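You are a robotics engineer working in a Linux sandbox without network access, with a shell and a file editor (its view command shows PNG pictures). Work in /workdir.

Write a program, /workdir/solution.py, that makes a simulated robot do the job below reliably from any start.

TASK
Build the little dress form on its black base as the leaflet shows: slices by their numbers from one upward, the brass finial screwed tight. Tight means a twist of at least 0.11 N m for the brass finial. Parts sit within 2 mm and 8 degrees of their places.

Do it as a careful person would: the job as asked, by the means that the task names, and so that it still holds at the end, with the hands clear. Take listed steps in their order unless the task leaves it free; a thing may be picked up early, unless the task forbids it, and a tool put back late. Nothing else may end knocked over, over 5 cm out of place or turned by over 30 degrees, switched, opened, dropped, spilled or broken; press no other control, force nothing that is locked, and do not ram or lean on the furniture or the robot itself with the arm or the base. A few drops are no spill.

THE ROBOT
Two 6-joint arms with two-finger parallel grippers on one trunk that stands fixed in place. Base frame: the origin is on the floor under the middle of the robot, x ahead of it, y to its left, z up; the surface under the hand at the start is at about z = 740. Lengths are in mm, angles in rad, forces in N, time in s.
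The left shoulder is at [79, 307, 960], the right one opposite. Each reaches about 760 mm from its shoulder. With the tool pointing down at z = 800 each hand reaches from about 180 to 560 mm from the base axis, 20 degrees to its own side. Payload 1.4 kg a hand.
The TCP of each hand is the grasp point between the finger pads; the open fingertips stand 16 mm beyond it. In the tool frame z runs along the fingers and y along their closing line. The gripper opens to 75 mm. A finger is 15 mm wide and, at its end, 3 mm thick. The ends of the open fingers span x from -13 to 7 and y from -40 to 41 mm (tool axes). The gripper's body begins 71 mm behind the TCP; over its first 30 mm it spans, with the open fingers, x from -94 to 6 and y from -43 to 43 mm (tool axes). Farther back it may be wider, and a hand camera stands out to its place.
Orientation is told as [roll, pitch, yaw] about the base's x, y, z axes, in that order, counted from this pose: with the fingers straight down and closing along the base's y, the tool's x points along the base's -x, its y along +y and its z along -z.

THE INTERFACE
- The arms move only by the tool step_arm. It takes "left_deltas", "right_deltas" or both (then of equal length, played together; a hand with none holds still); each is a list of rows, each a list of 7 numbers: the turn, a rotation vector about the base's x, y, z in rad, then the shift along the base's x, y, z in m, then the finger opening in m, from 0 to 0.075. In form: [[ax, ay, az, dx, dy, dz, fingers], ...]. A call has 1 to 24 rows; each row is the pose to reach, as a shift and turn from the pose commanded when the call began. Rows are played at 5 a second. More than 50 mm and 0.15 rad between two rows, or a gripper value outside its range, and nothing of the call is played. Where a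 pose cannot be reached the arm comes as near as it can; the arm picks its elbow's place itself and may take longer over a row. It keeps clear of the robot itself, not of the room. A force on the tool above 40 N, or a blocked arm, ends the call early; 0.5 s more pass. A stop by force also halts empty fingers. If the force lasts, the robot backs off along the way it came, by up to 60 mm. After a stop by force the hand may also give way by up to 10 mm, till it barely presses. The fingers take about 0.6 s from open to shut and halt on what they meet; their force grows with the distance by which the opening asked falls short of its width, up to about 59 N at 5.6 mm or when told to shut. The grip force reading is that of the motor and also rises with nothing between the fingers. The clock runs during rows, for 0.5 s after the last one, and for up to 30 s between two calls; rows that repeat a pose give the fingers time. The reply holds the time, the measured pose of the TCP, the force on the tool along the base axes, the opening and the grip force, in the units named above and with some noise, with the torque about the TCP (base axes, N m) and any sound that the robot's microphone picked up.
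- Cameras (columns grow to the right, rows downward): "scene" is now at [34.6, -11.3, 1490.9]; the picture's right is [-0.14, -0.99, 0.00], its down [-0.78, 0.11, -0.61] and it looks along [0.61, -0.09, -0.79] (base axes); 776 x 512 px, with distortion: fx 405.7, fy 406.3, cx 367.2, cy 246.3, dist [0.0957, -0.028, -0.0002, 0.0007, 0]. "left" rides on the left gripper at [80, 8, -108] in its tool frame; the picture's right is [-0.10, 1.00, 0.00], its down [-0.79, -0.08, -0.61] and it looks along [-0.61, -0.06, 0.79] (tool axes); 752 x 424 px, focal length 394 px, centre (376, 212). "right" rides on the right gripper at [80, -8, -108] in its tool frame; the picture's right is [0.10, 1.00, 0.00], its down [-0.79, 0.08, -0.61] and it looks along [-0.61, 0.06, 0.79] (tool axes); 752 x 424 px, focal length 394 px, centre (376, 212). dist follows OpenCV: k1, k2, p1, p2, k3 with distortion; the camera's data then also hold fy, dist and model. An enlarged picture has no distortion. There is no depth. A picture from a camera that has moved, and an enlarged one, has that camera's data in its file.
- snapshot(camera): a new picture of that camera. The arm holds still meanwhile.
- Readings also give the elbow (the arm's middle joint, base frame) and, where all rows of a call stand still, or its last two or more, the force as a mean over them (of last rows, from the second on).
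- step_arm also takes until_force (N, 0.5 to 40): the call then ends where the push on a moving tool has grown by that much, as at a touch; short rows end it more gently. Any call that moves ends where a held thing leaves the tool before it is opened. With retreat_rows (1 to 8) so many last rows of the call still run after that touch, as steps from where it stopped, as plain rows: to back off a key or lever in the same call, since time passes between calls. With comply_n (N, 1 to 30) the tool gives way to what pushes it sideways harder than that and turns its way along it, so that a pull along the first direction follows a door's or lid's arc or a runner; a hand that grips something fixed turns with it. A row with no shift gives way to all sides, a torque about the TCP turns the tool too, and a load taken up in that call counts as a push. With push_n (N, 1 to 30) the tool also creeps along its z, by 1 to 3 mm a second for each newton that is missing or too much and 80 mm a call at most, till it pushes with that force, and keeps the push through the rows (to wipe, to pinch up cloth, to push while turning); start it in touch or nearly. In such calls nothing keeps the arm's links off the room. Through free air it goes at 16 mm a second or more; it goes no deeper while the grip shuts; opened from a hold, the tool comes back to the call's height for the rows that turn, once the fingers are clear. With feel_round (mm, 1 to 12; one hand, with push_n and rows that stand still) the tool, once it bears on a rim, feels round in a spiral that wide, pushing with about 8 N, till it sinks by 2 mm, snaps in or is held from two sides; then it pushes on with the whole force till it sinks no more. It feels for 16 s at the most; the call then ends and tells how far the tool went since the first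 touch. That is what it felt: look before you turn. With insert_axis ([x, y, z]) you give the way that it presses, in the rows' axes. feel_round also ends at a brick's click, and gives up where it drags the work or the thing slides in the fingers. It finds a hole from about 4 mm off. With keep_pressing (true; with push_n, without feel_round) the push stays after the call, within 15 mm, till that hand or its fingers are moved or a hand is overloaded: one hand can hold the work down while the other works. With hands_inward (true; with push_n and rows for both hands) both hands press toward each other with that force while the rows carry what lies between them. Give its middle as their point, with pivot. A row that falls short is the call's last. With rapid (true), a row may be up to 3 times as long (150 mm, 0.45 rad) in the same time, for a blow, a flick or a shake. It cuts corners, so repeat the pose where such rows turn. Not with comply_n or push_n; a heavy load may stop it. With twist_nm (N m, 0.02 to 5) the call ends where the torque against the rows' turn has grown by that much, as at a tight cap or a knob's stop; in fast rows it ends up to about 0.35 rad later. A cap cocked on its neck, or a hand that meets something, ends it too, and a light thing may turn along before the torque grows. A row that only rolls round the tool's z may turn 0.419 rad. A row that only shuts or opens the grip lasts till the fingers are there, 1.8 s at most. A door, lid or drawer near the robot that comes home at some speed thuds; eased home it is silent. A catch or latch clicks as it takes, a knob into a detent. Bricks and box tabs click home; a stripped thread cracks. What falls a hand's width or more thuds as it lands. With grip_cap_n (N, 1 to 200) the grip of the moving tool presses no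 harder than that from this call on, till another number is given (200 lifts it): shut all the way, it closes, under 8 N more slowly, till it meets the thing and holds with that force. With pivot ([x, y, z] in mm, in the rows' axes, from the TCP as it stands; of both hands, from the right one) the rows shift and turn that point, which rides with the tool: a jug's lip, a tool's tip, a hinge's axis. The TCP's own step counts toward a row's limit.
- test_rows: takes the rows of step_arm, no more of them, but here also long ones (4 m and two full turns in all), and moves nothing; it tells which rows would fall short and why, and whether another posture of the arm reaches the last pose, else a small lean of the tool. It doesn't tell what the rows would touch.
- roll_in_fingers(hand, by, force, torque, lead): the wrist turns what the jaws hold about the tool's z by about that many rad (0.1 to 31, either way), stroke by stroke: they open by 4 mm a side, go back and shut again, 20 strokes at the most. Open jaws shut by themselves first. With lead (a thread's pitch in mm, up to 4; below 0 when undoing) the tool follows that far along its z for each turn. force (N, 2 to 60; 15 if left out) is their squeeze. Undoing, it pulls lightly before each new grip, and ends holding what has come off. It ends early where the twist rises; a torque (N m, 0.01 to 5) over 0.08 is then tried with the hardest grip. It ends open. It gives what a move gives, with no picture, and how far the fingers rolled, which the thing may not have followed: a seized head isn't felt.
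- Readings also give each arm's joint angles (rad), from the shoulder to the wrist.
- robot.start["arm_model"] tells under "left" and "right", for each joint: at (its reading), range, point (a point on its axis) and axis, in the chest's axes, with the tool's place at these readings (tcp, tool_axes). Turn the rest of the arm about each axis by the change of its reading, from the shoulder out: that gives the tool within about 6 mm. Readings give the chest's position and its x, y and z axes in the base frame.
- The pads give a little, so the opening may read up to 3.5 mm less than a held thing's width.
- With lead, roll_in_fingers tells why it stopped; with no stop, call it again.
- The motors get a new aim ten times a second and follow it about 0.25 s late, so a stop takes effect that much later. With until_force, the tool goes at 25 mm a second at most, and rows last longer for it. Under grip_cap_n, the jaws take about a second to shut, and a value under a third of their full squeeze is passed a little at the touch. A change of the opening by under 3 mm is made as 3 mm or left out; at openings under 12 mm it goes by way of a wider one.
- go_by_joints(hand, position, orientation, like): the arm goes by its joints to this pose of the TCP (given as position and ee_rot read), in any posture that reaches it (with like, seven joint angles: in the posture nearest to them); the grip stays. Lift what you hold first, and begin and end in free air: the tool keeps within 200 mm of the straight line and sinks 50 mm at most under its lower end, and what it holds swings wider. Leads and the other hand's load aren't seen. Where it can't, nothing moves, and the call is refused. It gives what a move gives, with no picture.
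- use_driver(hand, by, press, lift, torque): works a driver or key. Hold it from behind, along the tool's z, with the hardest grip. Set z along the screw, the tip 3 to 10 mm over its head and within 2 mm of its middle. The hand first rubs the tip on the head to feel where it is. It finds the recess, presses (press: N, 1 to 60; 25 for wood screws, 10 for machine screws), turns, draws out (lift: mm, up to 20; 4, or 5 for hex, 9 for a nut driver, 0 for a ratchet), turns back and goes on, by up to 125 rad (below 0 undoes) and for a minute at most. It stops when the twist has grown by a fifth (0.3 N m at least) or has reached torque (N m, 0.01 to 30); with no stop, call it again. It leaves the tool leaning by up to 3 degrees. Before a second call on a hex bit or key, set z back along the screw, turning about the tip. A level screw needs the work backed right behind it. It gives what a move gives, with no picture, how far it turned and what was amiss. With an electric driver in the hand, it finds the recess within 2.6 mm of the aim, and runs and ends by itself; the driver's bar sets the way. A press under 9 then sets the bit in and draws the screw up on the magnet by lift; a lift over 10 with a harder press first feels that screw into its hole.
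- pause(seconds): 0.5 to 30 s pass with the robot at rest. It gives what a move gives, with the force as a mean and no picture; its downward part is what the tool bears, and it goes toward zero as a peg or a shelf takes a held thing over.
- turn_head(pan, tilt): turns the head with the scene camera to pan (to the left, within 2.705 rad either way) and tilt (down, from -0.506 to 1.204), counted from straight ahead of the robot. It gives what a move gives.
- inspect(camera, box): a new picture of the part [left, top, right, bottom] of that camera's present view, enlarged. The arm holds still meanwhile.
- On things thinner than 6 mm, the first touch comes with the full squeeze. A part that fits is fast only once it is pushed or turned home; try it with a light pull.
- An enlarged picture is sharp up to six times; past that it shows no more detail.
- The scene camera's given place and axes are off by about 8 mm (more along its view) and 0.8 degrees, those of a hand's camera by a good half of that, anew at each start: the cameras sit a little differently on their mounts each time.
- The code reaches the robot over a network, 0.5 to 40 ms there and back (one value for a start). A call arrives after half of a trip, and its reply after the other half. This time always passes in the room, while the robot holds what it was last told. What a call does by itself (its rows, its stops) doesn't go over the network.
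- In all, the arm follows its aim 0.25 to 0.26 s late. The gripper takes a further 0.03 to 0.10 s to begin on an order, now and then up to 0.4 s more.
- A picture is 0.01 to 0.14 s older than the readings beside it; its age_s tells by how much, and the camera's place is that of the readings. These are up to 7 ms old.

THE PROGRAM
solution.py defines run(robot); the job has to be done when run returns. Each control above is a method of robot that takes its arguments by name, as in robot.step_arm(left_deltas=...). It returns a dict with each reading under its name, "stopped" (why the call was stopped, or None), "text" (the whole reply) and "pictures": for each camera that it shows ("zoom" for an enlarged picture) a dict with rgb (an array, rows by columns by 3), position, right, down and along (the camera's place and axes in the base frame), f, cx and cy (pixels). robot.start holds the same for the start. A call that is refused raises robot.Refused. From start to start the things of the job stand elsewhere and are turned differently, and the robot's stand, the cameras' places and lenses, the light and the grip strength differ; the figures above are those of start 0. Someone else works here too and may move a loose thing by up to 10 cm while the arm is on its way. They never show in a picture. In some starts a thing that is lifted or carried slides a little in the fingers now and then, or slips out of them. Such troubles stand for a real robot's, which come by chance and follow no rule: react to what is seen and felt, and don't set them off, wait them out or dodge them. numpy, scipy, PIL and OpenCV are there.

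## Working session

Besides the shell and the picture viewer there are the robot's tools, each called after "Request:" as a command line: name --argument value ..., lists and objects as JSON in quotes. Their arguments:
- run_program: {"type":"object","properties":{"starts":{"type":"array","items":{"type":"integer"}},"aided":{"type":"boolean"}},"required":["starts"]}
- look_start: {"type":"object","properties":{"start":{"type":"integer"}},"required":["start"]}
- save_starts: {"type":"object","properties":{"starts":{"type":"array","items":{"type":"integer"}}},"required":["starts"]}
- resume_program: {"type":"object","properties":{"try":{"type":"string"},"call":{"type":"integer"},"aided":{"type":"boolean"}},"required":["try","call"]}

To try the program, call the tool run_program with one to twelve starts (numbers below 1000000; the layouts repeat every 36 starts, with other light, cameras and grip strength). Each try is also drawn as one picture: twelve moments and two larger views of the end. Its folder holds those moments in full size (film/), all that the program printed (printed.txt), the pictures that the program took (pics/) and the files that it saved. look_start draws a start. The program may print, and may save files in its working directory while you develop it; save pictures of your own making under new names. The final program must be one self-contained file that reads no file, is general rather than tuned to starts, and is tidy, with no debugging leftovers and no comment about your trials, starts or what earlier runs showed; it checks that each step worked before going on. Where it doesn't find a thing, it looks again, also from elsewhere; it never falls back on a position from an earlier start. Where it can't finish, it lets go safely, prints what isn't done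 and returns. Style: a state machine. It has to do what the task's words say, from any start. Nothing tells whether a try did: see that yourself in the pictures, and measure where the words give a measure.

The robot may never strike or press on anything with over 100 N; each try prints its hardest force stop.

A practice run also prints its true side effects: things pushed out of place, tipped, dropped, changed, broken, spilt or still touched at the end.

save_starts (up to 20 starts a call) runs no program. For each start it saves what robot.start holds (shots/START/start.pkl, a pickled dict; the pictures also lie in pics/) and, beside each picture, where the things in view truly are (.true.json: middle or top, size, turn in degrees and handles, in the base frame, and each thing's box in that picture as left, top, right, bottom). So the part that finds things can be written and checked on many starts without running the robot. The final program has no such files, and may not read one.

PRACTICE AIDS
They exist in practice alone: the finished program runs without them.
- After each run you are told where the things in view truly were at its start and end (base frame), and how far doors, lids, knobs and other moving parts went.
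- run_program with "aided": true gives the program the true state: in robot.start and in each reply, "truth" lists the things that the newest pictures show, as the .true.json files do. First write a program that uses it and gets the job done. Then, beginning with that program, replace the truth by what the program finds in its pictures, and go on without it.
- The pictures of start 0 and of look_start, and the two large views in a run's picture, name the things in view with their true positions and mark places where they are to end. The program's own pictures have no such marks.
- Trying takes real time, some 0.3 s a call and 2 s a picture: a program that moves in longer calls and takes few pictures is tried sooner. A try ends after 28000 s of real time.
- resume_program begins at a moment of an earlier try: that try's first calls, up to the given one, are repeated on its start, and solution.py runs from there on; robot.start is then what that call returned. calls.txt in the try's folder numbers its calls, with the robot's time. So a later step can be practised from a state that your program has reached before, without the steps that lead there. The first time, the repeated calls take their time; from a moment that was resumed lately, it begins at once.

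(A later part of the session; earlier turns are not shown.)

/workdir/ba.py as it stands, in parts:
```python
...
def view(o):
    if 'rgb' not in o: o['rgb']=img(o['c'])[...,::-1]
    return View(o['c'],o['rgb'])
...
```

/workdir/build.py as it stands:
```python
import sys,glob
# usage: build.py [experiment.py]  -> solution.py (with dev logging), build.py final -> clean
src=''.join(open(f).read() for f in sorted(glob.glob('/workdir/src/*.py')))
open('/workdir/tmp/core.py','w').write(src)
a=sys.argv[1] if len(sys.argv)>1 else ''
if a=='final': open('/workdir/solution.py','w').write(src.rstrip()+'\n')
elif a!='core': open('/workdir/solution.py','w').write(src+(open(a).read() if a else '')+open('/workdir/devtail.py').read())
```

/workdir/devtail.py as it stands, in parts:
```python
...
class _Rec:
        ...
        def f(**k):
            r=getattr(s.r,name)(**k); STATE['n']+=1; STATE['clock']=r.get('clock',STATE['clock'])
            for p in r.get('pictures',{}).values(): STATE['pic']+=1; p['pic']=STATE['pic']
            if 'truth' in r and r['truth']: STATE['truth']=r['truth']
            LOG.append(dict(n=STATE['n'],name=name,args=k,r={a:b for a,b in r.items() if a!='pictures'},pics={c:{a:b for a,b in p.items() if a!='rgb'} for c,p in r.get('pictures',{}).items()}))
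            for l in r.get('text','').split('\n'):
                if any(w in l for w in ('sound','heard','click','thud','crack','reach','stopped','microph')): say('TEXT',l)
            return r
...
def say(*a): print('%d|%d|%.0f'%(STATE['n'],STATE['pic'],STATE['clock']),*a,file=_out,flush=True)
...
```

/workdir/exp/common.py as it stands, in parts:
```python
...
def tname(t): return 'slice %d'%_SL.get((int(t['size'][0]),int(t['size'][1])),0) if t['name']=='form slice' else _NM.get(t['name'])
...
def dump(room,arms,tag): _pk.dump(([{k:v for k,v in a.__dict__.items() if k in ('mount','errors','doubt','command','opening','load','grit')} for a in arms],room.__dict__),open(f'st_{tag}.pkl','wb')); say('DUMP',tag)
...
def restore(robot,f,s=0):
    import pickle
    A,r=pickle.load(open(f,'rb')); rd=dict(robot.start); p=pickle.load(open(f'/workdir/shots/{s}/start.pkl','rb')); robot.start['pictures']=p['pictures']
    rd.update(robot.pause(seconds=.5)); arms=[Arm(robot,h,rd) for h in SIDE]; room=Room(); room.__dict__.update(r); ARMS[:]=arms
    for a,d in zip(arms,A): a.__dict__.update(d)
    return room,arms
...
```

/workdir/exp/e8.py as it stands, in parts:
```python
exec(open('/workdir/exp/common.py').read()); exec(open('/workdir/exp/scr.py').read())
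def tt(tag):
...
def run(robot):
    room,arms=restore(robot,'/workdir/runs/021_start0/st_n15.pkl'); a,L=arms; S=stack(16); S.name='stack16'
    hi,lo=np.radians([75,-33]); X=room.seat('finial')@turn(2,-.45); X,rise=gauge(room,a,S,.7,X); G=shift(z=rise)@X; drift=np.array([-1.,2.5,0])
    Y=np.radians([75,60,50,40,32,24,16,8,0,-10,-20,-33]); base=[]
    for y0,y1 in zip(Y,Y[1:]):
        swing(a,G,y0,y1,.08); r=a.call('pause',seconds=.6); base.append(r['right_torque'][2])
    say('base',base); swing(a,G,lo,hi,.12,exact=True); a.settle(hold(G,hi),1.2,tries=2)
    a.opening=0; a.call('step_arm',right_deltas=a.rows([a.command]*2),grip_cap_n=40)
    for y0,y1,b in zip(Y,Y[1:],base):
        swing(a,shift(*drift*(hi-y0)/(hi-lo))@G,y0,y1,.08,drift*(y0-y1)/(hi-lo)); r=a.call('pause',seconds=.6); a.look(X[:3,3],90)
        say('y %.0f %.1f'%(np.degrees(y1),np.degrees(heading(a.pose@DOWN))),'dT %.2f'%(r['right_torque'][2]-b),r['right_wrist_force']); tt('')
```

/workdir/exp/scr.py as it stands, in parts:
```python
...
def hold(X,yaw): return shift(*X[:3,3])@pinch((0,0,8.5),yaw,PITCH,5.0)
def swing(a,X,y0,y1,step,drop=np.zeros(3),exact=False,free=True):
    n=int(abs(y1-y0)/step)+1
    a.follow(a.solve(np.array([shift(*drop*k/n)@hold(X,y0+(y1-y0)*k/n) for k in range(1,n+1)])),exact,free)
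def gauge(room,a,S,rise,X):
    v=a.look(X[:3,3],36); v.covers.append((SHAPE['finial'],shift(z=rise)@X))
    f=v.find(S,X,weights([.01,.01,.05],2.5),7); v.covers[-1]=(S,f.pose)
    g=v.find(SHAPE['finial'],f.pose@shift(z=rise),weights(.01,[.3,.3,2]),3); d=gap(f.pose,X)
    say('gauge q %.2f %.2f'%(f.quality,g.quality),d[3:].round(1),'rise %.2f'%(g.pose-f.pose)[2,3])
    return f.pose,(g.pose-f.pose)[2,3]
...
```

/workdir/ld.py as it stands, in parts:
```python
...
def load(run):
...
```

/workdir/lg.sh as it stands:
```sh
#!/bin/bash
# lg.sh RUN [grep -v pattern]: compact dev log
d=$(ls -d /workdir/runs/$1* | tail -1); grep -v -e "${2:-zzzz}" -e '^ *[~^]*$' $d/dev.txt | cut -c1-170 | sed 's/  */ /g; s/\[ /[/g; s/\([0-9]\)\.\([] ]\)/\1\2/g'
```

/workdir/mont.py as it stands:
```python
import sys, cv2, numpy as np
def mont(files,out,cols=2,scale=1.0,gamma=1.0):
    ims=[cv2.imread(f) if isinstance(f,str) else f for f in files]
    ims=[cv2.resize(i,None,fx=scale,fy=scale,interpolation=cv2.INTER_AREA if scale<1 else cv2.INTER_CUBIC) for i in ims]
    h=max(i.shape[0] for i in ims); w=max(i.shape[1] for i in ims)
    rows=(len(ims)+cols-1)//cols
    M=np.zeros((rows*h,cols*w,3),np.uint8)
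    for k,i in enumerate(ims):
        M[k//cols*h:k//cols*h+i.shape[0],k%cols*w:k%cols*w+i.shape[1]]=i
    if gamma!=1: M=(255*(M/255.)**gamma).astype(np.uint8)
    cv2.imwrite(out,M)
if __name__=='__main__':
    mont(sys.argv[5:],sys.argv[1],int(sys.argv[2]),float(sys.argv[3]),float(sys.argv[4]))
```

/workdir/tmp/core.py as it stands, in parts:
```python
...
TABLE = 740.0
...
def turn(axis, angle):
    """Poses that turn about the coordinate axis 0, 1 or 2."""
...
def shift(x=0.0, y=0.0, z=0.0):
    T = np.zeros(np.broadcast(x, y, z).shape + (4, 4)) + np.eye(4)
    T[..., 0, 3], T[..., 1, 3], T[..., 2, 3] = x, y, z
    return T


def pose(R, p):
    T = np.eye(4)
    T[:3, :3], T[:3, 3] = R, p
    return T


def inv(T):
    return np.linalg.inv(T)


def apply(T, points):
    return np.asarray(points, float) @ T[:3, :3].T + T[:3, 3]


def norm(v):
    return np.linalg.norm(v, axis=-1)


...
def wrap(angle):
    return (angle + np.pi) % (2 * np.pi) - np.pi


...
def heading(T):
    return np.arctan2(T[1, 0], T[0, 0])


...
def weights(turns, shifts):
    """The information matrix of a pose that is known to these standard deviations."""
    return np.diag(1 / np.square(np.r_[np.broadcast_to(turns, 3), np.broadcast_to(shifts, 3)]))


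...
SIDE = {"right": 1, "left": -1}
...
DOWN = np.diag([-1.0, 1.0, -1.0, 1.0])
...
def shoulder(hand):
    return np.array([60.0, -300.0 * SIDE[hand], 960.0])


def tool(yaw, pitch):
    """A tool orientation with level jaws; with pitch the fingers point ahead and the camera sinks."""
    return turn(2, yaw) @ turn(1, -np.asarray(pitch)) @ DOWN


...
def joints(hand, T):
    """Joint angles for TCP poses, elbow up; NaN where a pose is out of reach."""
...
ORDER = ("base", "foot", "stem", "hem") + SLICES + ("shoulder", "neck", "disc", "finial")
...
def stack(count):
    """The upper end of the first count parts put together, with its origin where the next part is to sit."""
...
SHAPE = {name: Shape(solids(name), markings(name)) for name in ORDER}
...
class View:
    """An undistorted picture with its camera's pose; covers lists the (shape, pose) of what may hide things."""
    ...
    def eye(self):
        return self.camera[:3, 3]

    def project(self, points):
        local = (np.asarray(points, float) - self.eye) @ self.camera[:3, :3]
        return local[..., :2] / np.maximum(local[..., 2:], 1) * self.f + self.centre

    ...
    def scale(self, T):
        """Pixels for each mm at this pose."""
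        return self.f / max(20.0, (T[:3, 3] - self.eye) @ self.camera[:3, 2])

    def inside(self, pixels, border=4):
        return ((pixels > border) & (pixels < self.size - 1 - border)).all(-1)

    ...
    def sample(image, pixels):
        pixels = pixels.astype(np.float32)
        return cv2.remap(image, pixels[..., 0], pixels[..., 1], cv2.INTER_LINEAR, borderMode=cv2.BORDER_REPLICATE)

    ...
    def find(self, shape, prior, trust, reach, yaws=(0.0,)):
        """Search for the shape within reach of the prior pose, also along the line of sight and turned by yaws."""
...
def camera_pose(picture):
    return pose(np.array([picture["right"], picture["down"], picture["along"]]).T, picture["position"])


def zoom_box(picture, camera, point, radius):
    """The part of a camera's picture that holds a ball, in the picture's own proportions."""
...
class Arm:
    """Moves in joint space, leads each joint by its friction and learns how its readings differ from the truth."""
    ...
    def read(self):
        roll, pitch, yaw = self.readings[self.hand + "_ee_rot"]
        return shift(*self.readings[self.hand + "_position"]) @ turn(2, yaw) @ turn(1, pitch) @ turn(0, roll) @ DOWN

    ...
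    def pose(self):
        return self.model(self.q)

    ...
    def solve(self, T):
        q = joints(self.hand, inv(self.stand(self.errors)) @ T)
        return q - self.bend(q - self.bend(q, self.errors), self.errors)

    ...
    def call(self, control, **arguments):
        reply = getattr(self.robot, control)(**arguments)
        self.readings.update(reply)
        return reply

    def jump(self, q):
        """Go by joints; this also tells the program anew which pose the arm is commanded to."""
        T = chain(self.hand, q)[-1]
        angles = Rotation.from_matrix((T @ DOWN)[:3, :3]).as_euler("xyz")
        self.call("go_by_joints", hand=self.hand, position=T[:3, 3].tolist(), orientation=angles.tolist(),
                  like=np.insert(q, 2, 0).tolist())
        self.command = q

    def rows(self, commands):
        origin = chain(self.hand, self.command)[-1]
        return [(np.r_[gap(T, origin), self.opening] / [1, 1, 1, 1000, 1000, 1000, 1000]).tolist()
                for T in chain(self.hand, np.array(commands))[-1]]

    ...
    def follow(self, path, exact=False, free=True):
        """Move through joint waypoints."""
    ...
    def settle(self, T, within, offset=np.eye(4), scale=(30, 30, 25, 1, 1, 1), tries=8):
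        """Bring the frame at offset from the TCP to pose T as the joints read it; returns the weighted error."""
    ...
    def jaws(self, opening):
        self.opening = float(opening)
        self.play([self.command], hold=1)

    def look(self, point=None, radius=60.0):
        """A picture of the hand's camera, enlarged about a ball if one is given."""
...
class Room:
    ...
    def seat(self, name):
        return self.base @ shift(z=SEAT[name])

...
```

```bash
cd /workdir; ./lg.sh 022
```

```text
2|1|1067 gauge q 0.69 0.69 [2.4 -2.1 -0.1] rise 0.70
24|1|1091 base [0.12, 0.08, 0.09, 0.1, 0.12, 0.12, 0.1, 0.16, 0.15, 0.08, 0.07]
29|2|1100 y 60 59.9 dT 0.01 [8.6, -0.9, 3.8]
29|2|1100 T fl [97 60 45] y93 t1| nk [97 60 21] y-131 t1| s4 [97 60 92] y-110 t0| ft [95 60 73] y-93 t0| rel 224.0
32|3|1103 y 50 50.3 dT 0.11 [10.0, 0.1, 3.8]
32|3|1103 T fl [98 61 45] y83 t0| nk [98 61 21] y-140 t0| s4 [97 60 92] y-113 t0| ft [95 60 73] y-93 t0| rel 223.0
35|4|1105 y 40 40.8 dT 0.14 [8.7, 0.4, 2.9]
35|4|1105 T fl [97 61 45] y75 t0| nk [98 62 21] y-148 t0| s4 [97 61 92] y-116 t0| ft [95 60 73] y-93 t0| rel 223.0
38|5|1107 y 32 33.3 dT 0.19 [8.4, -0.7, 3.4]
38|5|1107 T fl [98 62 45] y67 t0| nk [98 62 21] y-152 t0| s4 [97 61 92] y-118 t0| ft [95 60 73] y-93 t0| rel 219.0
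41|6|1109 y 24 25.5 dT 0.21 [8.0, 0.6, 3.6]
41|6|1109 T fl [97 63 45] y60 t0| nk [97 63 21] y-155 t0| s4 [97 61 92] y-119 t0| ft [95 60 73] y-93 t0| rel 215.0
44|7|1111 y 16 18.1 dT 0.19 [-4.3, -3.5, 0.8]
44|7|1111 T fl [97 64 45] y53 t0| nk [97 63 21] y-158 t0| s4 [97 61 92] y-120 t1| ft [95 60 73] y-94 t0| rel 211.0
47|8|1113 y 8 10.4 dT 0.28 [-6.3, -4.5, 0.3]
47|8|1113 T fl [97 64 45] y46 t1| nk [97 63 21] y-161 t1| s4 [97 62 92] y-122 t1| ft [95 60 73] y-94 t0| rel 207.0
50|9|1115 y 0 2.7 dT 0.27 [-5.9, -5.9, -0.1]
50|9|1115 T fl [96 64 45] y38 t1| nk [97 64 21] y-164 t1| s4 [97 62 92] y-123 t1| ft [95 60 73] y-94 t0| rel 202.0
53|10|1118 y -10 -7.5 dT 0.30 [-5.9, -5.8, -0.1]
53|10|1118 T fl [96 64 45] y29 t1| nk [96 64 21] y-167 t1| s4 [96 62 92] y-125 t1| ft [95 60 74] y-94 t0| rel 196.0
56|11|1120 y -20 -17.3 dT 0.44 [-6.8, -7.5, 0.3]
56|11|1120 T fl [96 65 45] y20 t1| nk [97 64 21] y-169 t1| s4 [96 62 92] y-126 t1| ft [95 60 74] y-94 t0| rel 189.0
59|12|1122 y -33 -31.1 dT 0.28 [-7.4, -8.9, -0.1]
59|12|1122 T fl [97 62 45] y19 t1| nk [97 62 21] y-163 t1| s4 [97 61 92] y-124 t1| ft [95 60 73] y-94 t0| rel 182.0
59|12|1122 real 147 cpu 1
```

```bash
cd /workdir
cat >> exp/scr.py <<'E'
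def offsets(tag=''):
    T={tname(t):t for t in STATE['truth']}; out=[]
    for k in ORDER[1:]:
        if k not in T: continue
        t=T[k]; P=SHAPE[k].points; m=(P.min(0)+P.max(0))/2; y=np.radians(t['yaw']); c=np.array(t['centre'][:2])-(turn(2,y)[:2,:2]@m[:2])-STATE['base']
        out.append('%s%s:%.0f,%.0f,%d'%(k[0],k[-1],*c,t['yaw']+90))
    say('O',tag,*out)
def stroke(a,X,y0,y1,step,drop,twist):
    n=int(abs(y1-y0)/step)+1; path=a.solve(np.array([shift(*drop*k/n)@hold(X,y0+(y1-y0)*k/n) for k in range(1,n+1)]))
    out=[]; pl=a.play; a.play=lambda c,hold=0: out.extend(c); a.follow(path); del a.play
    r=a.call('step_arm',right_deltas=a.rows(out),twist_nm=twist); a.command=a.q if r['stopped'] else out[-1]
    say('stroke',r['stopped'],'yaw %.0f'%np.degrees(heading(a.pose@DOWN)),'F',r['right_wrist_force'],r['right_torque'],r['right_gripper_force'])
    return r['stopped']
def grip(a,n): a.opening=0; a.call('step_arm',right_deltas=a.rows([a.command]*2),grip_cap_n=n)
def rock(a,P,angles,step=.1):
    T=a.pose; path=[]; y=0
    for z in np.radians(angles):
        n=int(abs(z-y)/step)+1; path+=list(np.linspace(y,z,n+1)[1:])+[z]; y=z
    a.follow(a.solve(np.array([P@turn(2,z)@inv(P)@T for z in path])),True,False)
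E
cat > exp/e9.py <<'E'
exec(open('/workdir/exp/common.py').read()); exec(open('/workdir/exp/scr.py').read()); STATE['base']=np.array([495,-140.])
def run(robot):
    room,arms=restore(robot,'/workdir/runs/021_start0/st_n15.pkl'); a,L=arms; S=stack(16); S.name='stack16'
    def see(tag): robot.snapshot(camera='scene'); offsets(tag)
    hi,lo=np.radians([75,-33]); X=room.seat('finial')@turn(2,-.45); X,rise=gauge(room,a,S,.7,X); G=shift(z=rise)@X; drift=np.array([-1.,2.5,0])
    grip(a,30); st=stroke(a,G,hi,lo,.08,drift,.17); see('stop')
    v=a.look(X[:3,3],50); f=v.find(S,X@turn(2,-.6),weights([.01,.01,.3],2.5),7,np.radians([-20,-10,0,10,20])); say('wind q %.2f'%f.quality,np.degrees(heading(f.pose))+90)
    rock(a,shift(*X[:3,3]),[32]); see('unwound'); a.jaws(42); a.jump(a.q); dump(room,arms,'tight')
    y=heading(a.pose@DOWN); mid=np.radians(20); swing(a,G,y,mid-.55,.12,exact=True); X,rise=gauge(room,a,S,rise,X@turn(2,-.1)); tw=wrap(heading(X)+np.pi/2); say('twist',np.degrees(tw)); G=shift(z=rise)@X
    a.settle(hold(G,mid-.55),1,tries=3); grip(a,15); see('gripped'); t=np.degrees(tw)
    rock(a,shift(*X[:3,3]),np.array([28,-23,18,-13,9,-5,2,0])-t); see('rocked'); a.jaws(42); see('free'); X,rise=gauge(room,a,S,rise,X@turn(2,-tw)); say('twist',np.degrees(wrap(heading(X)+np.pi/2))); dump(room,arms,'rocked')
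    for i in range(2):
        T={tname(t):t for t in STATE['truth']}; d=np.r_[STATE['base']-T['neck']['centre'][:2],0]; say('d',d)
        G=shift(z=rise)@X; a.settle(hold(G,mid),.8,tries=3); grip(a,15); say(a.settle(shift(*d*1.3)@a.pose,.6,tries=3)); see('moved'); a.jaws(42); see('free'); X,rise=gauge(room,a,S,rise,X)
E
python3 build.py exp/e9.py
```

```text
(no output)
```

Request:
resume_program --try "021_start0" --call 887 --aided true

```text
start 0: the program crashed; ended at 1066 s after 0 calls; force stops 0; side effects: none; picture: runs/023_start0/film.png
truly, at the start (base frame, mm): bun foot middle [355.0, 180.0, 754.0], turned 77.0 degrees; turned stem middle [620.0, -130.0, 762.0], turned 95.0 degrees; hem plate middle [651.0, -12.0, 751.0], turned -91.0 degrees; form slice middle [466.0, -406.0, 753.0], turned -106.0 degrees; form slice middle [369.0, -82.0, 753.0], turned -100.0 degrees; form slice middle [365.0, -382.0, 753.0], turned -70.0 degrees; form slice middle [595.0, 202.0, 753.0], turned 13.0 degrees; form slice middle [478.0, -263.0, 753.0], turned -94.0 degrees; form slice middle [569.0, 67.0, 753.0], turned -72.0 degrees; form slice middle [707.0, -431.0, 753.0], turned -52.0 degrees; form slice middle [465.0, 22.0, 753.0], turned -75.0 degrees; form slice middle [366.0, -201.0, 753.0], turned -61.0 degrees; shoulder piece middle [432.0, 330.0, 753.0], turned 111.0 degrees; form neck middle [544.0, -349.0, 757.0], turned 169.0 degrees; neck disc middle [564.0, -6.0, 744.0], turned -88.0 degrees; brass finial middle [414.0, -568.0, 750.0], turned 67.0 degrees
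truly, at the end (base frame, mm): bun foot middle [495.0, -140.0, 773.0], turned -93.0 degrees; turned stem middle [495.0, -140.0, 799.0], turned -95.0 degrees; hem plate middle [495.0, -139.0, 822.0], turned -98.0 degrees; form slice middle [497.0, -140.0, 838.0], turned -101.0 degrees; form slice middle [498.0, -140.0, 856.0], turned -104.0 degrees; form slice middle [498.0, -139.0, 874.0], turned -107.0 degrees; form slice middle [497.0, -139.0, 892.0], turned -110.0 degrees; form slice middle [496.0, -139.0, 910.0], turned -107.0 degrees; form slice middle [495.0, -139.0, 928.0], turned -104.0 degrees; form slice middle [493.0, -138.0, 946.0], turned -107.0 degrees; form slice middle [493.0, -137.0, 964.0], turned -110.0 degrees; form slice middle [495.0, -138.0, 982.0], turned -112.0 degrees; shoulder piece middle [498.0, -139.0, 1000.0], turned -115.0 degrees; form neck middle [497.0, -138.0, 1021.0], turned -117.0 degrees; neck disc middle [497.0, -139.0, 1027.0], turned -54.0 degrees; brass finial middle [497.0, -138.0, 1045.0], turned 107.0 degrees
Traceback (most recent call last):
  File "solution.py", line 1053, in <module>
    exec(open('/workdir/exp/common.py').read()); exec(open('/workdir/exp/scr.py').read()); STATE['base']=np.array([495,-140.])
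                                                                                           ^^^^^
NameError: name 'STATE' is not defined. Did you mean: 'SEAT'?
```

```bash
cd /workdir; cat runs/023*/dev.txt | cut -c1-260
```

```text
cat: 'runs/023*/dev.txt': No such file or directory
```

```bash
cd /workdir; sed -i "1s/; STATE\['base'\]=.*//; s/^def run(robot):/def run(robot):\n    STATE['base']=np.array([495,-140.])/" exp/e9.py; python3 build.py exp/e9.py; (cd tmp; python3 -c "exec(open('../solution.py').read())")
```

```text
(no output)
```

Request:
resume_program --try "021_start0" --call 887 --aided true

```text
start 0: the program ran to its end; ended at 1125 s after 42 calls; force stops 0; side effects: none; picture: runs/024_start0/film.png
truly, at the start (base frame, mm): bun foot middle [355.0, 180.0, 754.0], turned 77.0 degrees; turned stem middle [620.0, -130.0, 762.0], turned 95.0 degrees; hem plate middle [651.0, -12.0, 751.0], turned -91.0 degrees; form slice middle [466.0, -406.0, 753.0], turned -106.0 degrees; form slice middle [369.0, -82.0, 753.0], turned -100.0 degrees; form slice middle [365.0, -382.0, 753.0], turned -70.0 degrees; form slice middle [595.0, 202.0, 753.0], turned 13.0 degrees; form slice middle [478.0, -263.0, 753.0], turned -94.0 degrees; form slice middle [569.0, 67.0, 753.0], turned -72.0 degrees; form slice middle [707.0, -431.0, 753.0], turned -52.0 degrees; form slice middle [465.0, 22.0, 753.0], turned -75.0 degrees; form slice middle [366.0, -201.0, 753.0], turned -61.0 degrees; shoulder piece middle [432.0, 330.0, 753.0], turned 111.0 degrees; form neck middle [544.0, -349.0, 757.0], turned 169.0 degrees; neck disc middle [564.0, -6.0, 744.0], turned -88.0 degrees; brass finial middle [414.0, -568.0, 750.0], turned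 67.0 degrees
truly, at the end (base frame, mm): bun foot middle [495.0, -140.0, 773.0], turned -92.0 degrees; turned stem middle [495.0, -140.0, 799.0], turned -92.0 degrees; hem plate middle [494.0, -140.0, 822.0], turned -92.0 degrees; form slice middle [496.0, -140.0, 838.0], turned -95.0 degrees; form slice middle [496.0, -140.0, 856.0], turned -97.0 degrees; form slice middle [497.0, -140.0, 874.0], turned -100.0 degrees; form slice middle [496.0, -140.0, 892.0], turned -101.0 degrees; form slice middle [494.0, -139.0, 910.0], turned -102.0 degrees; form slice middle [493.0, -139.0, 928.0], turned -102.0 degrees; form slice middle [490.0, -138.0, 946.0], turned -102.0 degrees; form slice middle [491.0, -138.0, 964.0], turned -101.0 degrees; form slice middle [493.0, -139.0, 982.0], turned -100.0 degrees; shoulder piece middle [496.0, -140.0, 1000.0], turned -100.0 degrees; form neck middle [495.0, -140.0, 1021.0], turned -100.0 degrees; neck disc middle [495.0, -140.0, 1027.0], turned -35.0 degrees; brass finial middle [495.0, -140.0, 1045.0], turned 93.0 degrees
```

```bash
cd /workdir; cat runs/024*/dev.txt | cut -c1-260
```

```text
2|1|1067 gauge q 0.70 0.68 [ 2.4 -1.8 -0.1] rise 0.86
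4|1|1078 TEXT stopped in row 19 (right hand): the torque grew by the amount asked; the commanded pose is now the measured one
4|1|1078 stroke stopped in row 19 (right hand): the torque grew by the amount asked; the commanded pose is now the measured one yaw -3 F [3.7, 2.8, 3.2] [-0.09, 0.01, 0.15] 28.4
5|2|1078 O stop ft:0,0,-4 sm:0,1,-8 hm:0,1,-12 s1:-0,2,-17 s2:0,3,-22 s3:0,3,-26 s4:-0,4,-31 s5:0,4,-37 s6:1,4,-43 s7:1,5,-48 s8:-0,5,-53 s9:1,6,-58 sr:0,6,-64 nk:2,7,-69 dc:2,6,-5 fl:3,7,123
6|3|1078 wind q 0.50 -67.0703541223188
8|4|1081 O unwound ft:0,0,-3 sm:0,1,-5 hm:0,1,-8 s1:-0,1,-11 s2:0,1,-14 s3:0,2,-17 s4:-0,2,-20 s5:0,2,-23 s6:-0,3,-25 s7:0,3,-28 s8:-0,3,-31 s9:-0,3,-34 sr:-0,4,-36 nk:0,4,-37 dc:1,4,28 fl:1,5,156
10|4|1083 DUMP tight
12|5|1085 gauge q 0.58 0.77 [-0.6  2.3 -0.1] rise 0.68
12|5|1085 twist -30.576061700965603
17|6|1092 O gripped ft:0,0,-3 sm:0,0,-5 hm:0,1,-8 s1:1,1,-11 s2:0,1,-14 s3:1,2,-17 s4:1,1,-20 s5:1,2,-23 s6:1,2,-25 s7:1,2,-28 s8:1,2,-31 s9:2,2,-34 sr:2,3,-37 nk:2,3,-40 dc:2,2,25 fl:2,3,153
21|7|1106 O rocked ft:0,0,-2 sm:0,0,-2 hm:0,0,-2 s1:-0,0,-5 s2:0,0,-7 s3:1,0,-10 s4:1,1,-11 s5:1,1,-12 s6:1,2,-12 s7:1,1,-12 s8:1,1,-11 s9:2,2,-10 sr:3,2,-10 nk:3,2,-10 dc:4,2,55 fl:3,2,183
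23|8|1107 O free ft:0,0,-2 sm:0,0,-2 hm:-1,0,-2 s1:-0,0,-5 s2:0,0,-7 s3:0,0,-10 s4:-0,1,-11 s5:-1,1,-12 s6:-1,2,-12 s7:-1,1,-12 s8:-1,1,-11 s9:-0,2,-10 sr:-0,2,-10 nk:0,2,-10 dc:1,2,55 fl:0,2,183
24|9|1107 gauge q 0.56 0.60 [-1.8 -0.8 -0.5] rise 0.75
24|9|1107 twist -1.3055041712599726
24|9|1107 DUMP rocked
24|9|1107 d [ 0. -2.  0.]
30|9|1116 0.6532037286375075
31|10|1116 O moved ft:0,0,-2 sm:0,0,-2 hm:-1,0,-2 s1:-0,0,-5 s2:-1,0,-7 s3:0,0,-10 s4:-0,0,-11 s5:-1,1,-12 s6:-1,1,-12 s7:-1,1,-12 s8:-1,1,-11 s9:-0,1,-10 sr:-0,0,-10 nk:0,0,-10 dc:1,0,55 fl:0,-0,183
33|11|1117 O free ft:0,0,-2 sm:0,0,-2 hm:-1,0,-2 s1:-0,0,-5 s2:-1,0,-7 s3:0,0,-10 s4:-0,0,-11 s5:-1,1,-12 s6:-1,1,-12 s7:-1,1,-12 s8:-1,1,-11 s9:-0,1,-10 sr:-0,0,-10 nk:0,0,-10 dc:0,0,55 fl:0,-0,183
34|12|1117 gauge q 0.60 0.67 [-0.3 -3.  -0.1] rise 0.49
34|12|1117 d [0. 0. 0.]
38|12|1124 0.0
39|13|1124 O moved ft:0,0,-2 sm:0,0,-2 hm:-1,0,-2 s1:-0,0,-5 s2:0,0,-7 s3:0,0,-10 s4:-0,0,-11 s5:-1,1,-12 s6:-1,1,-12 s7:-1,1,-12 s8:-1,1,-11 s9:-0,1,-10 sr:-0,0,-10 nk:0,0,-10 dc:1,-1,55 fl:0,-0,183
41|14|1125 O free ft:0,0,-2 sm:0,0,-2 hm:-1,0,-2 s1:-0,0,-5 s2:-1,0,-7 s3:0,0,-10 s4:-0,0,-11 s5:-1,1,-12 s6:-1,1,-12 s7:-1,1,-12 s8:-1,1,-11 s9:-0,1,-10 sr:-0,0,-10 nk:0,0,-10 dc:0,0,55 fl:0,-0,183
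42|15|1125 gauge q 0.59 0.73 [-0.6 -0.1  0.3] rise 0.54
42|15|1125 real 169 cpu 2
```

```bash
cd /workdir
python3 - <<'E'
import cv2,glob
from mont import mont
ims=[cv2.imread(f'/workdir/shots/{s}/pics/000_scene.png') for s in range(12)]
print([i.shape for i in ims][:12])
mont([(255*(i/255)**.8).astype('uint8') for i in ims],'/workdir/tmp/m1.png',3,.8)
E
```

```text
[(512, 776, 3), (512, 776, 3), (512, 776, 3), (512, 776, 3), (512, 776, 3), (512, 776, 3), (512, 776, 3), (512, 776, 3), (512, 776, 3), (512, 776, 3), (512, 776, 3), (512, 776, 3)]
```

View /workdir/tmp/m1.png

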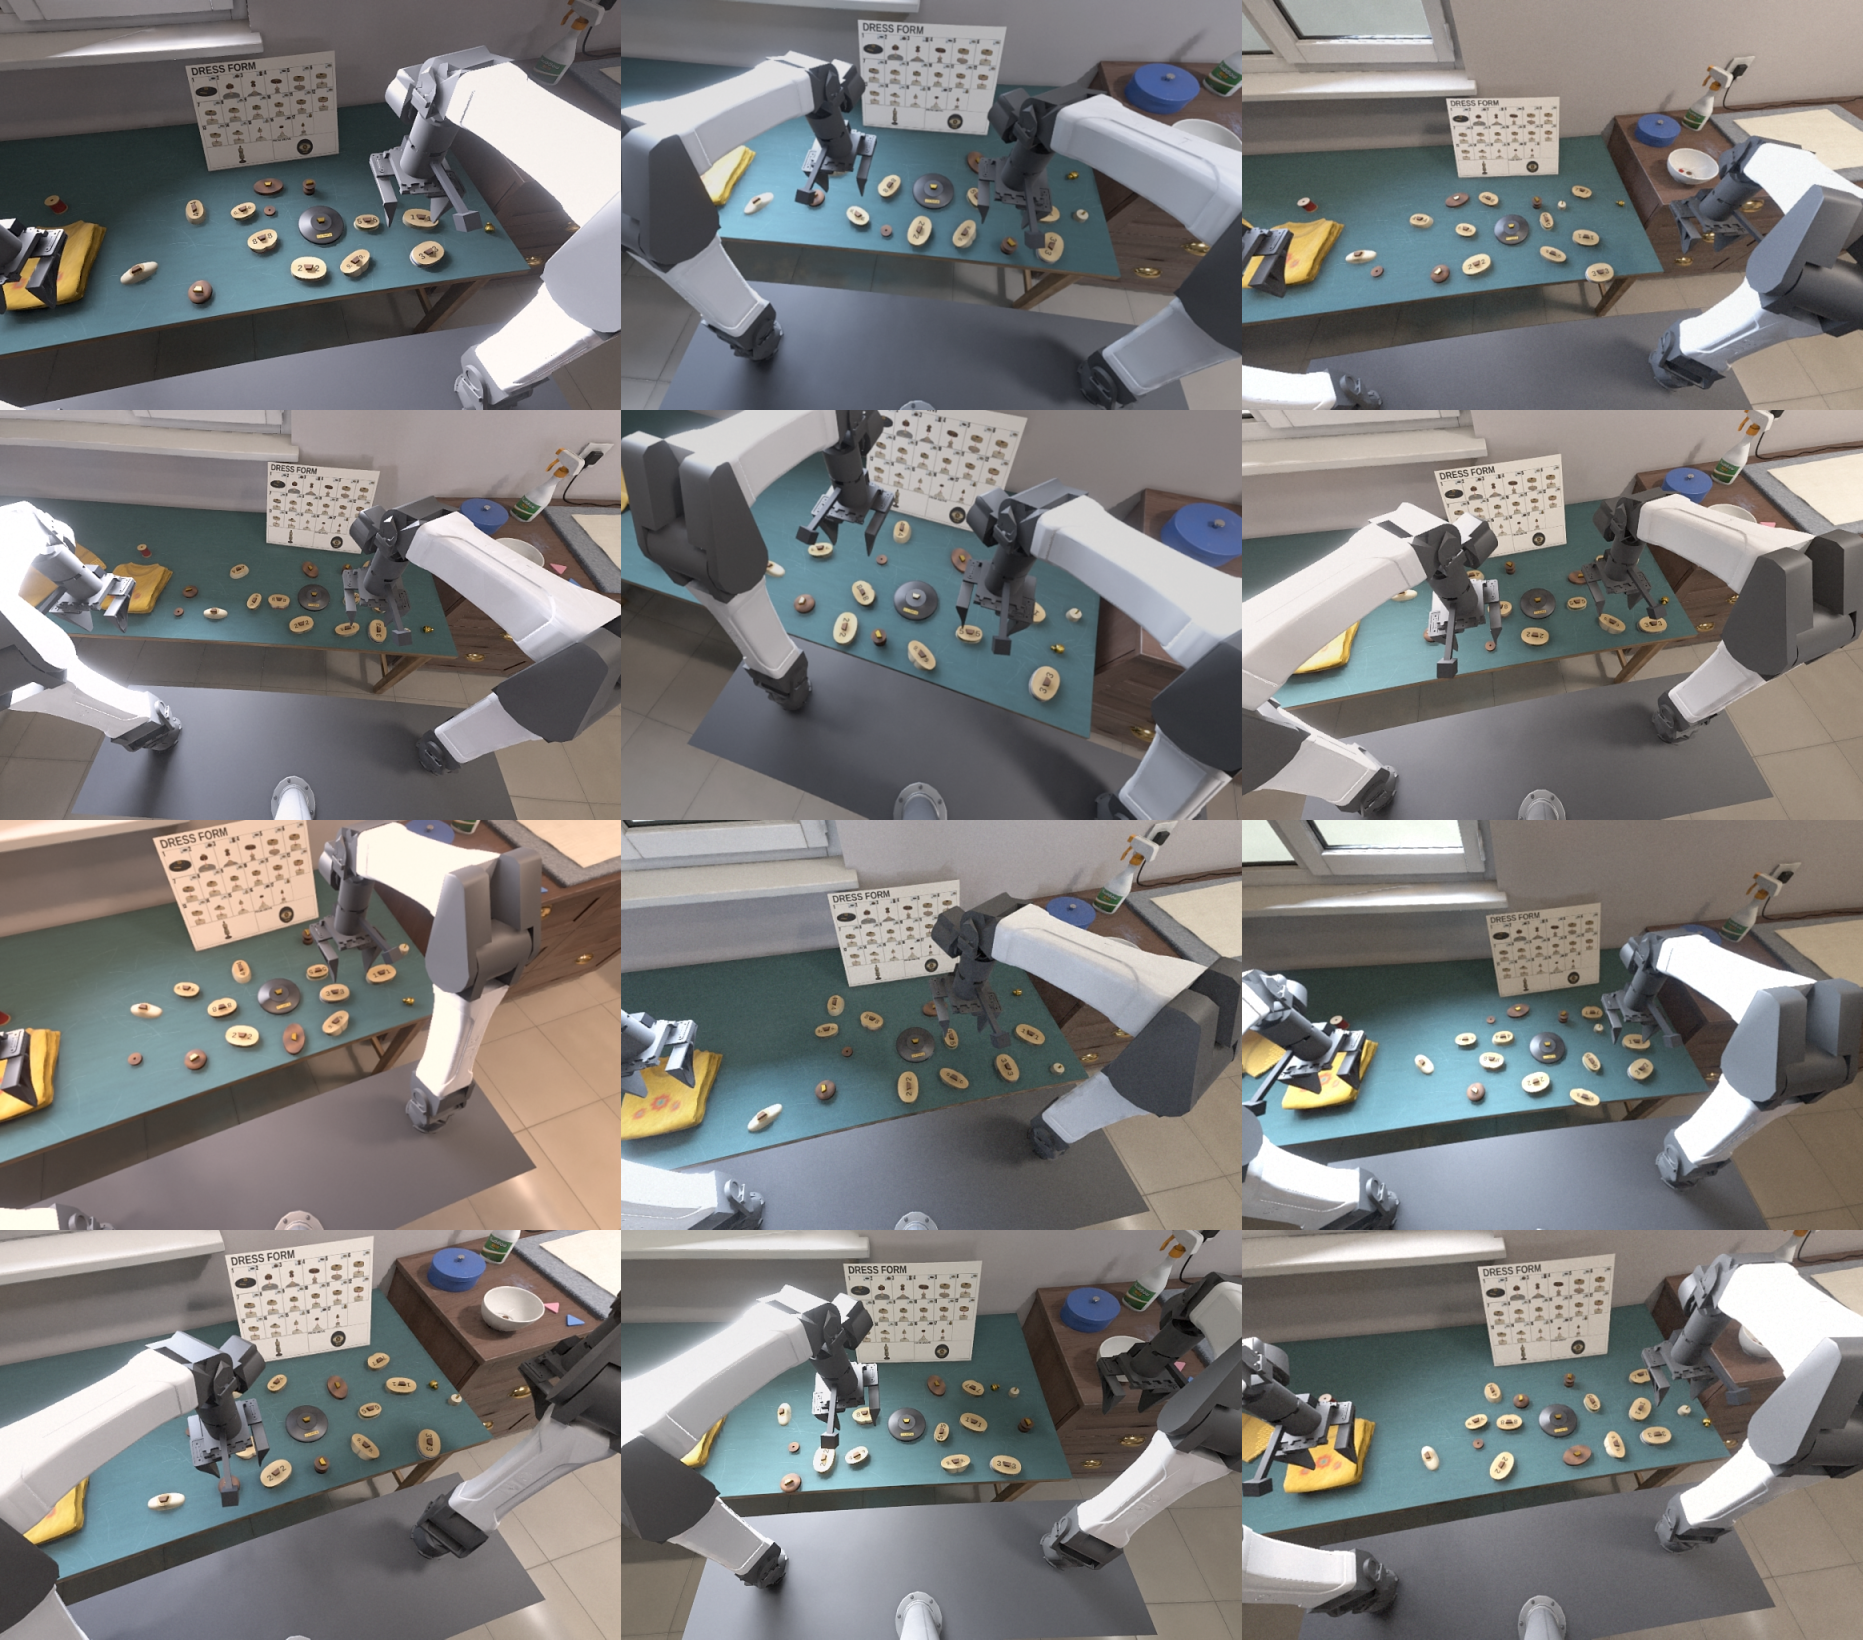

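```bash
cd /workdir; cat exp/e1.py; cat > tmp/t_seg.py <<'E'
import sys,pickle; sys.path[:0]=['/workdir/tmp','/workdir']
from core import *
from mont import mont
ims=[]
for s in range(12):
    S=pickle.load(open(f'/workdir/shots/{s}/start.pkl','rb')); p=S['pictures']['scene']
    if s==0: print({k:v for k,v in p.items() if k!='rgb'},[k for k in S])
    C=camera_pose(p); xs=np.arange(1100,150,-3.); ys=np.arange(800,-900,-3.)
    P=np.stack(np.broadcast_arrays(xs[:,None],ys[None],745.),-1); L=apply(inv(C),P); u=L[...,:2]/L[...,2:]; r2=(u**2).sum(-1,keepdims=True); k=p['dist']
    px=u*(1+k[0]*r2+k[1]*r2**2)*p['f']+[p['cx'],p['cy']]; px[r2[...,0]>2]=-9
    im=cv2.remap(p['rgb'],px[...,0].astype('f4'),px[...,1].astype('f4'),1).astype('f4'); im=cv2.GaussianBlur(im,(0,0),.8)+4
    t=np.log(im[...,1]/im[...,0]); c=t[(P[...,0]>330)&(P[...,0]<700)&(abs(P[...,1]+100)<350)]
    print(s,np.percentile(c,[5,25,50,75,90]).round(2),S['head pan, tilt'] if 'head pan, tilt' in S else '',S['left_position'],S['right_position'])
    ims.append(cv2.applyColorMap(np.clip((t+.4)/1.2*255,0,255).astype('u1'),cv2.COLORMAP_TURBO))
mont(ims,'/workdir/tmp/m1.png',3,.9)
E
python3 tmp/t_seg.py
```

```text
exec(open('/workdir/exp/common.py').read())
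def run(robot):
    room,arms=setup(robot,(495,-140)); R,L=arms
    for a in arms:
        a.jump(joints(a.hand,shift(330,-330*SIDE[a.hand],900)@tool(0,.4))); m=a.mount; say(a.find_fingers(),gap(a.mount,m)[3:])
    say(list(room.loose))
    for name in ORDER[1:14]: do(room,arms,name); dump(room,arms,name.replace(' ',''))
{'position': array([  34.6,  -11.3, 1490.9]), 'right': array([-0.1392, -0.9903,  0.    ]), 'down': array([-0.7822,  0.11  , -0.6132]), 'along': array([ 0.6072, -0.0854, -0.7899]), 'f': 405.7, 'cx': 367.2, 'cy': 246.3, 'fy': 406.3, 'dist': array([ 0.0957, -0.028 , -0.0002,  0.0007,  0.    ]), 'model': 'radial', 'age_s': 0.034} ['stopped', 'text', 'clock', 'left_position', 'left_ee_rot', 'left_wrist_force', 'left_torque', 'left_opening', 'left_gripper_force', 'left_joint angles', 'left_elbow', 'right_position', 'right_ee_rot', 'right_wrist_force', 'right_torque', 'right_opening', 'right_gripper_force', 'right_joint angles', 'right_elbow', 'chest position', 'chest axes', 'head pan, tilt', 'pictures', 'arm_model']
0 [-0.19  0.01  0.29  0.32  0.33] [-0.14, 0.911] [290.4, 411.3, 955.3] [308.3, -248.3, 1020.7]
1 [-0.1   0.06  0.33  0.37  0.39] [0.115, 1.038] [345.7, 199.3, 958.0] [304.0, -136.5, 957.7]
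2 [-0.16  0.19  0.3   0.33  0.35] [-0.119, 0.885] [255.8, 468.8, 1004.2] [268.9, -454.2, 954.6]
3 [-0.25 -0.04  0.2   0.25  0.27] [0.07, 1.0] [259.2, 461.3, 986.7] [295.0, -154.1, 1015.1]
4 [-0.23  0.01  0.06  0.33  0.36] [0.33, 1.091] [346.6, 282.1, 989.4] [270.3, -13.7, 958.8]
5 [-0.21 -0.05  0.12  0.26  0.28] [-0.176, 1.0] [257.9, 84.3, 1018.3] [311.7, -245.7, 957.3]
6 [-0.29 -0.07  0.14  0.19  0.22] [-0.358, 1.068] [300.0, 389.0, 954.8] [363.8, -267.6, 958.4]
7 [-0.18 -0.    0.24  0.29  0.31] [-0.201, 1.002] [288.9, 413.7, 979.9] [283.6, -174.8, 998.7]
8 [-0.15  0.08  0.3   0.37  0.38] [-0.119, 0.932] [289.9, 409.2, 955.4] [330.0, -275.0, 957.7]
9 [-0.14 -0.04  0.2   0.27  0.3 ] [-0.316, 1.042] [275.1, 17.0, 960.2] [206.0, -615.2, 956.8]
10 [-0.16  0.02  0.29  0.31  0.32] [-0.056, 1.084] [314.6, 122.7, 1000.5] [340.5, -502.1, 957.6]
11 [-0.16  0.23  0.29  0.31  0.33] [-0.171, 1.066] [305.4, 376.7, 956.6] [320.2, -364.3, 987.9]
```

View /workdir/tmp/m1.png

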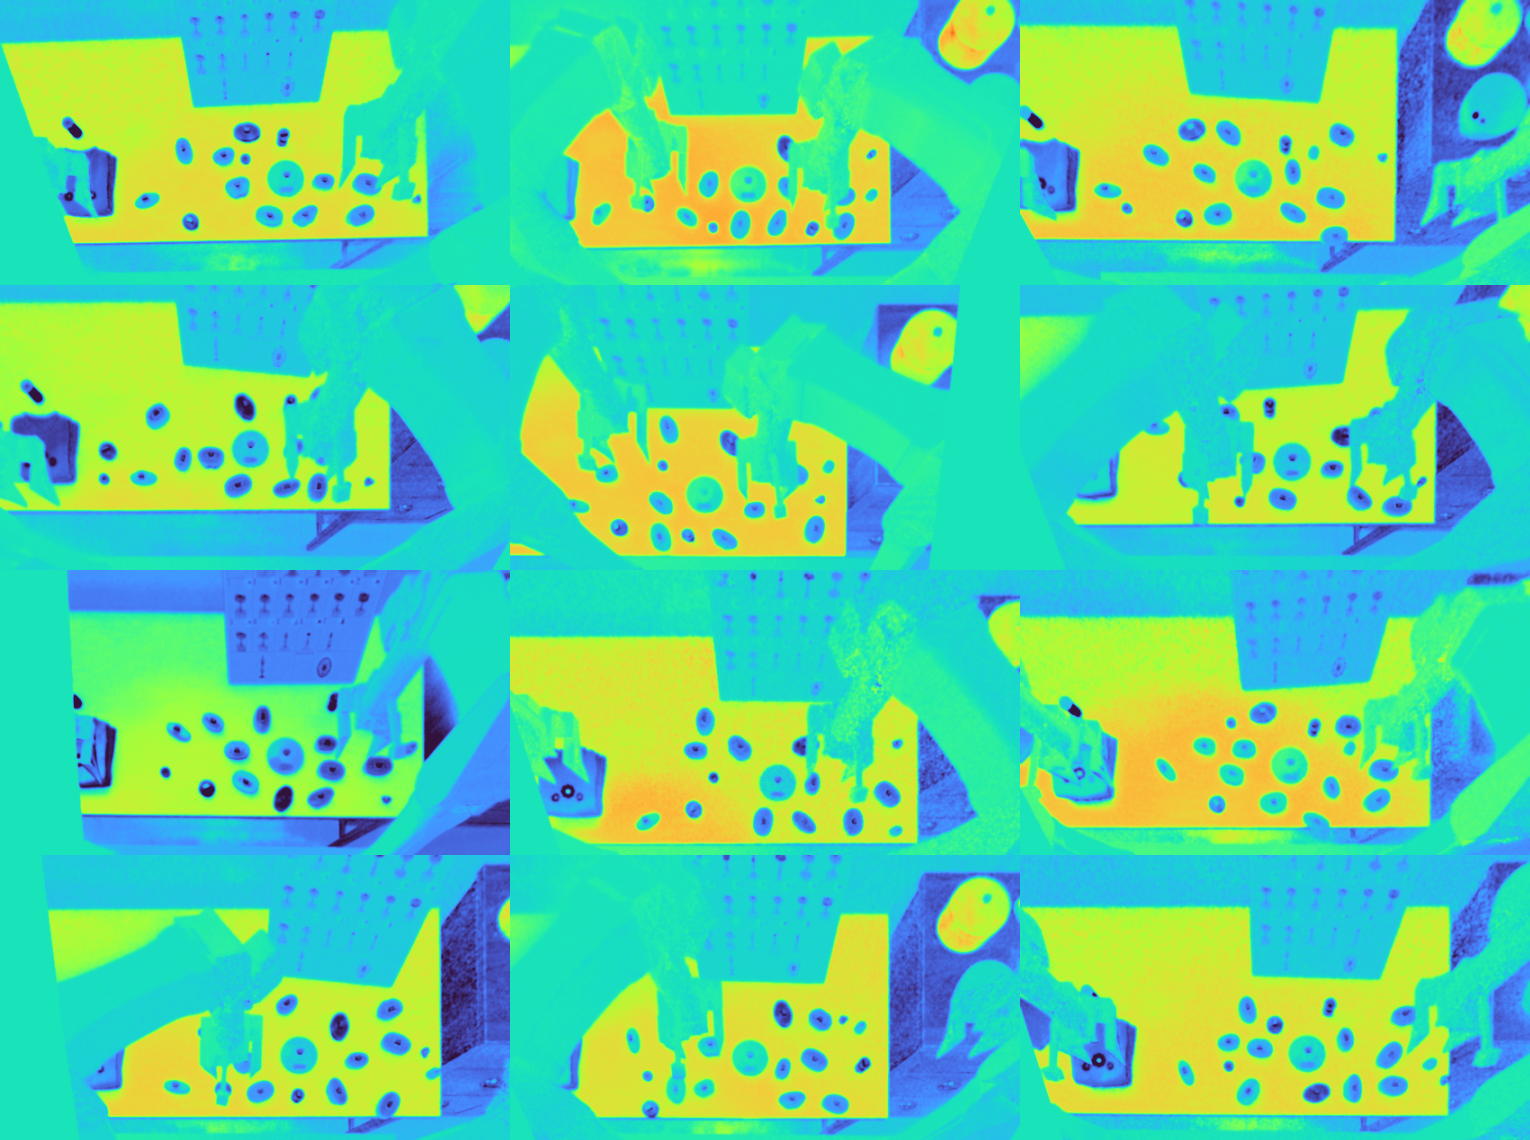

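```bash
cd /workdir; cat > src/g_survey.py <<'E'
# ---------------------------------------------------------------- surveying the table with the scene camera

CELL = 3.0
GRID = np.stack(np.meshgrid(np.arange(150, 1100, CELL), np.arange(-900, 900, CELL), [TABLE + 4], indexing="ij"), -1)[:, :, 0]


def greenness(view):
    rgb = cv2.GaussianBlur(view.rgb.astype(np.float32), (0, 0), view.f / 1000 + 0.1) + 4
    return np.log(rgb[..., 1] / rgb[..., 0])


class Chart:
    """A plan of the table, made from one wide picture: where its top shows and where something stands on it."""

    def __init__(self, view):
        pixels = view.project(GRID)
        green = np.where(view.inside(pixels, 1), view.sample(greenness(view), pixels), -1)
        self.green = np.percentile(green[norm(GRID[..., :2] - [520, 0]) < 260], 75)
        nearby = ndimage.maximum_filter(ndimage.uniform_filter(green, 7), 45)
        labels = ndimage.label(ndimage.binary_opening(green > np.clip(nearby, self.green - 0.1, self.green) - 0.12))[0]
        areas = np.bincount(labels[labels > 0], minlength=1)
        self.bare = (areas > areas.max() / 8)[labels]
        self.top = np.zeros(labels.shape, np.uint8)
        if self.bare.any():
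            cv2.fillConvexPoly(self.top, cv2.convexHull(cv2.findNonZero(self.bare.astype(np.uint8))), 1)
        self.top = self.top > 0

    def blobs(self):
        """The middles and half widths of what stands on the table, those that stand alone first."""
        things = ndimage.binary_opening(self.top & ~self.bare, iterations=2)
        depth = ndimage.gaussian_filter(ndimage.distance_transform_edt(things) * CELL, 1.0)
        labels = ndimage.label(things)[0]
        areas = np.bincount(labels.ravel()) * CELL ** 2
        reach = np.min([norm(GRID - shoulder(hand)) for hand in SIDE], 0)
        peaks = np.argwhere((depth == ndimage.maximum_filter(depth, 9)) & (depth > 4) & (depth < 75) & (reach < 800))
        return [(GRID[i, j], depth[i, j], areas[labels[i, j]])
                for i, j in sorted(peaks, key=lambda at: (areas[labels[tuple(at)]] > 16000, -depth[tuple(at)]))]


class Head:
    """The scene camera."""

    def __init__(self, robot):
        self.robot, self.lens, self.fix = robot, robot.start["pictures"]["scene"], np.eye(4)

    @property
    def camera(self):
        return camera_pose(self.lens) @ self.fix

    def aim(self, pan, tilt):
        self.robot.turn_head(pan=pan, tilt=tilt)
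        self.lens = self.robot.snapshot(camera="scene")["pictures"]["scene"]

    def look(self, point=(500, 0, TABLE), radius=2000.0):
        box = zoom_box(self.lens, self.camera, point, radius)
        return View(self.robot.inspect(camera="scene", box=box)["pictures"]["zoom"], self.camera)


E
cat > exp/e10.py <<'E'
exec(open('/workdir/exp/common.py').read())
def run(robot):
    rd=dict(robot.start); arms=[Arm(robot,h,rd) for h in SIDE]; head=Head(robot); T={}
    for a in arms: a.jump(joints(a.hand,shift(200,-520*SIDE[a.hand],980)@tool(-.9*SIDE[a.hand],.1)))
    head.aim(-.1,.98); wide=head.look(); c=Chart(wide); V=[]
    for p,r,area in c.blobs():
        if area>16000 or any(v.inside(v.project(p),(r*1.6+14)*v.scale(shift(*p))) for v in V): continue
        V.append(head.look(p,60)); T.update({tname(t) or t['name']:t for t in STATE['truth']})
    say(len(V),sorted(T))
    _pk.dump(([(dict(rgb=v.rgb,f=v.f,cx=v.centre[0]+.5,cy=v.centre[1]+.5),v.camera) for v in [wide]+V],T),open('survey.pkl','wb'))
E
python3 build.py exp/e10.py; cat > tmp/t_seg.py <<'E'
import sys,pickle; sys.path[:0]=['/workdir/tmp','/workdir']
from core import *
for s in range(12):
    p=pickle.load(open(f'/workdir/shots/{s}/start.pkl','rb'))['pictures']['scene']; c=Chart(View(p,camera_pose(p))); b=c.blobs(); print(s,round(c.green,2),len(b),sum(a<16000 for _,_,a in b))
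E
python3 tmp/t_seg.py
```

```text
0 0.32 19 15
1 0.38 39 13
2 0.34 17 17
3 0.25 14 10
4 0.35 32 14
5 0.26 16 4
6 0.2 24 14
7 0.29 16 13
8 0.37 23 15
9 0.27 14 13
10 0.31 18 14
11 0.32 26 18
```

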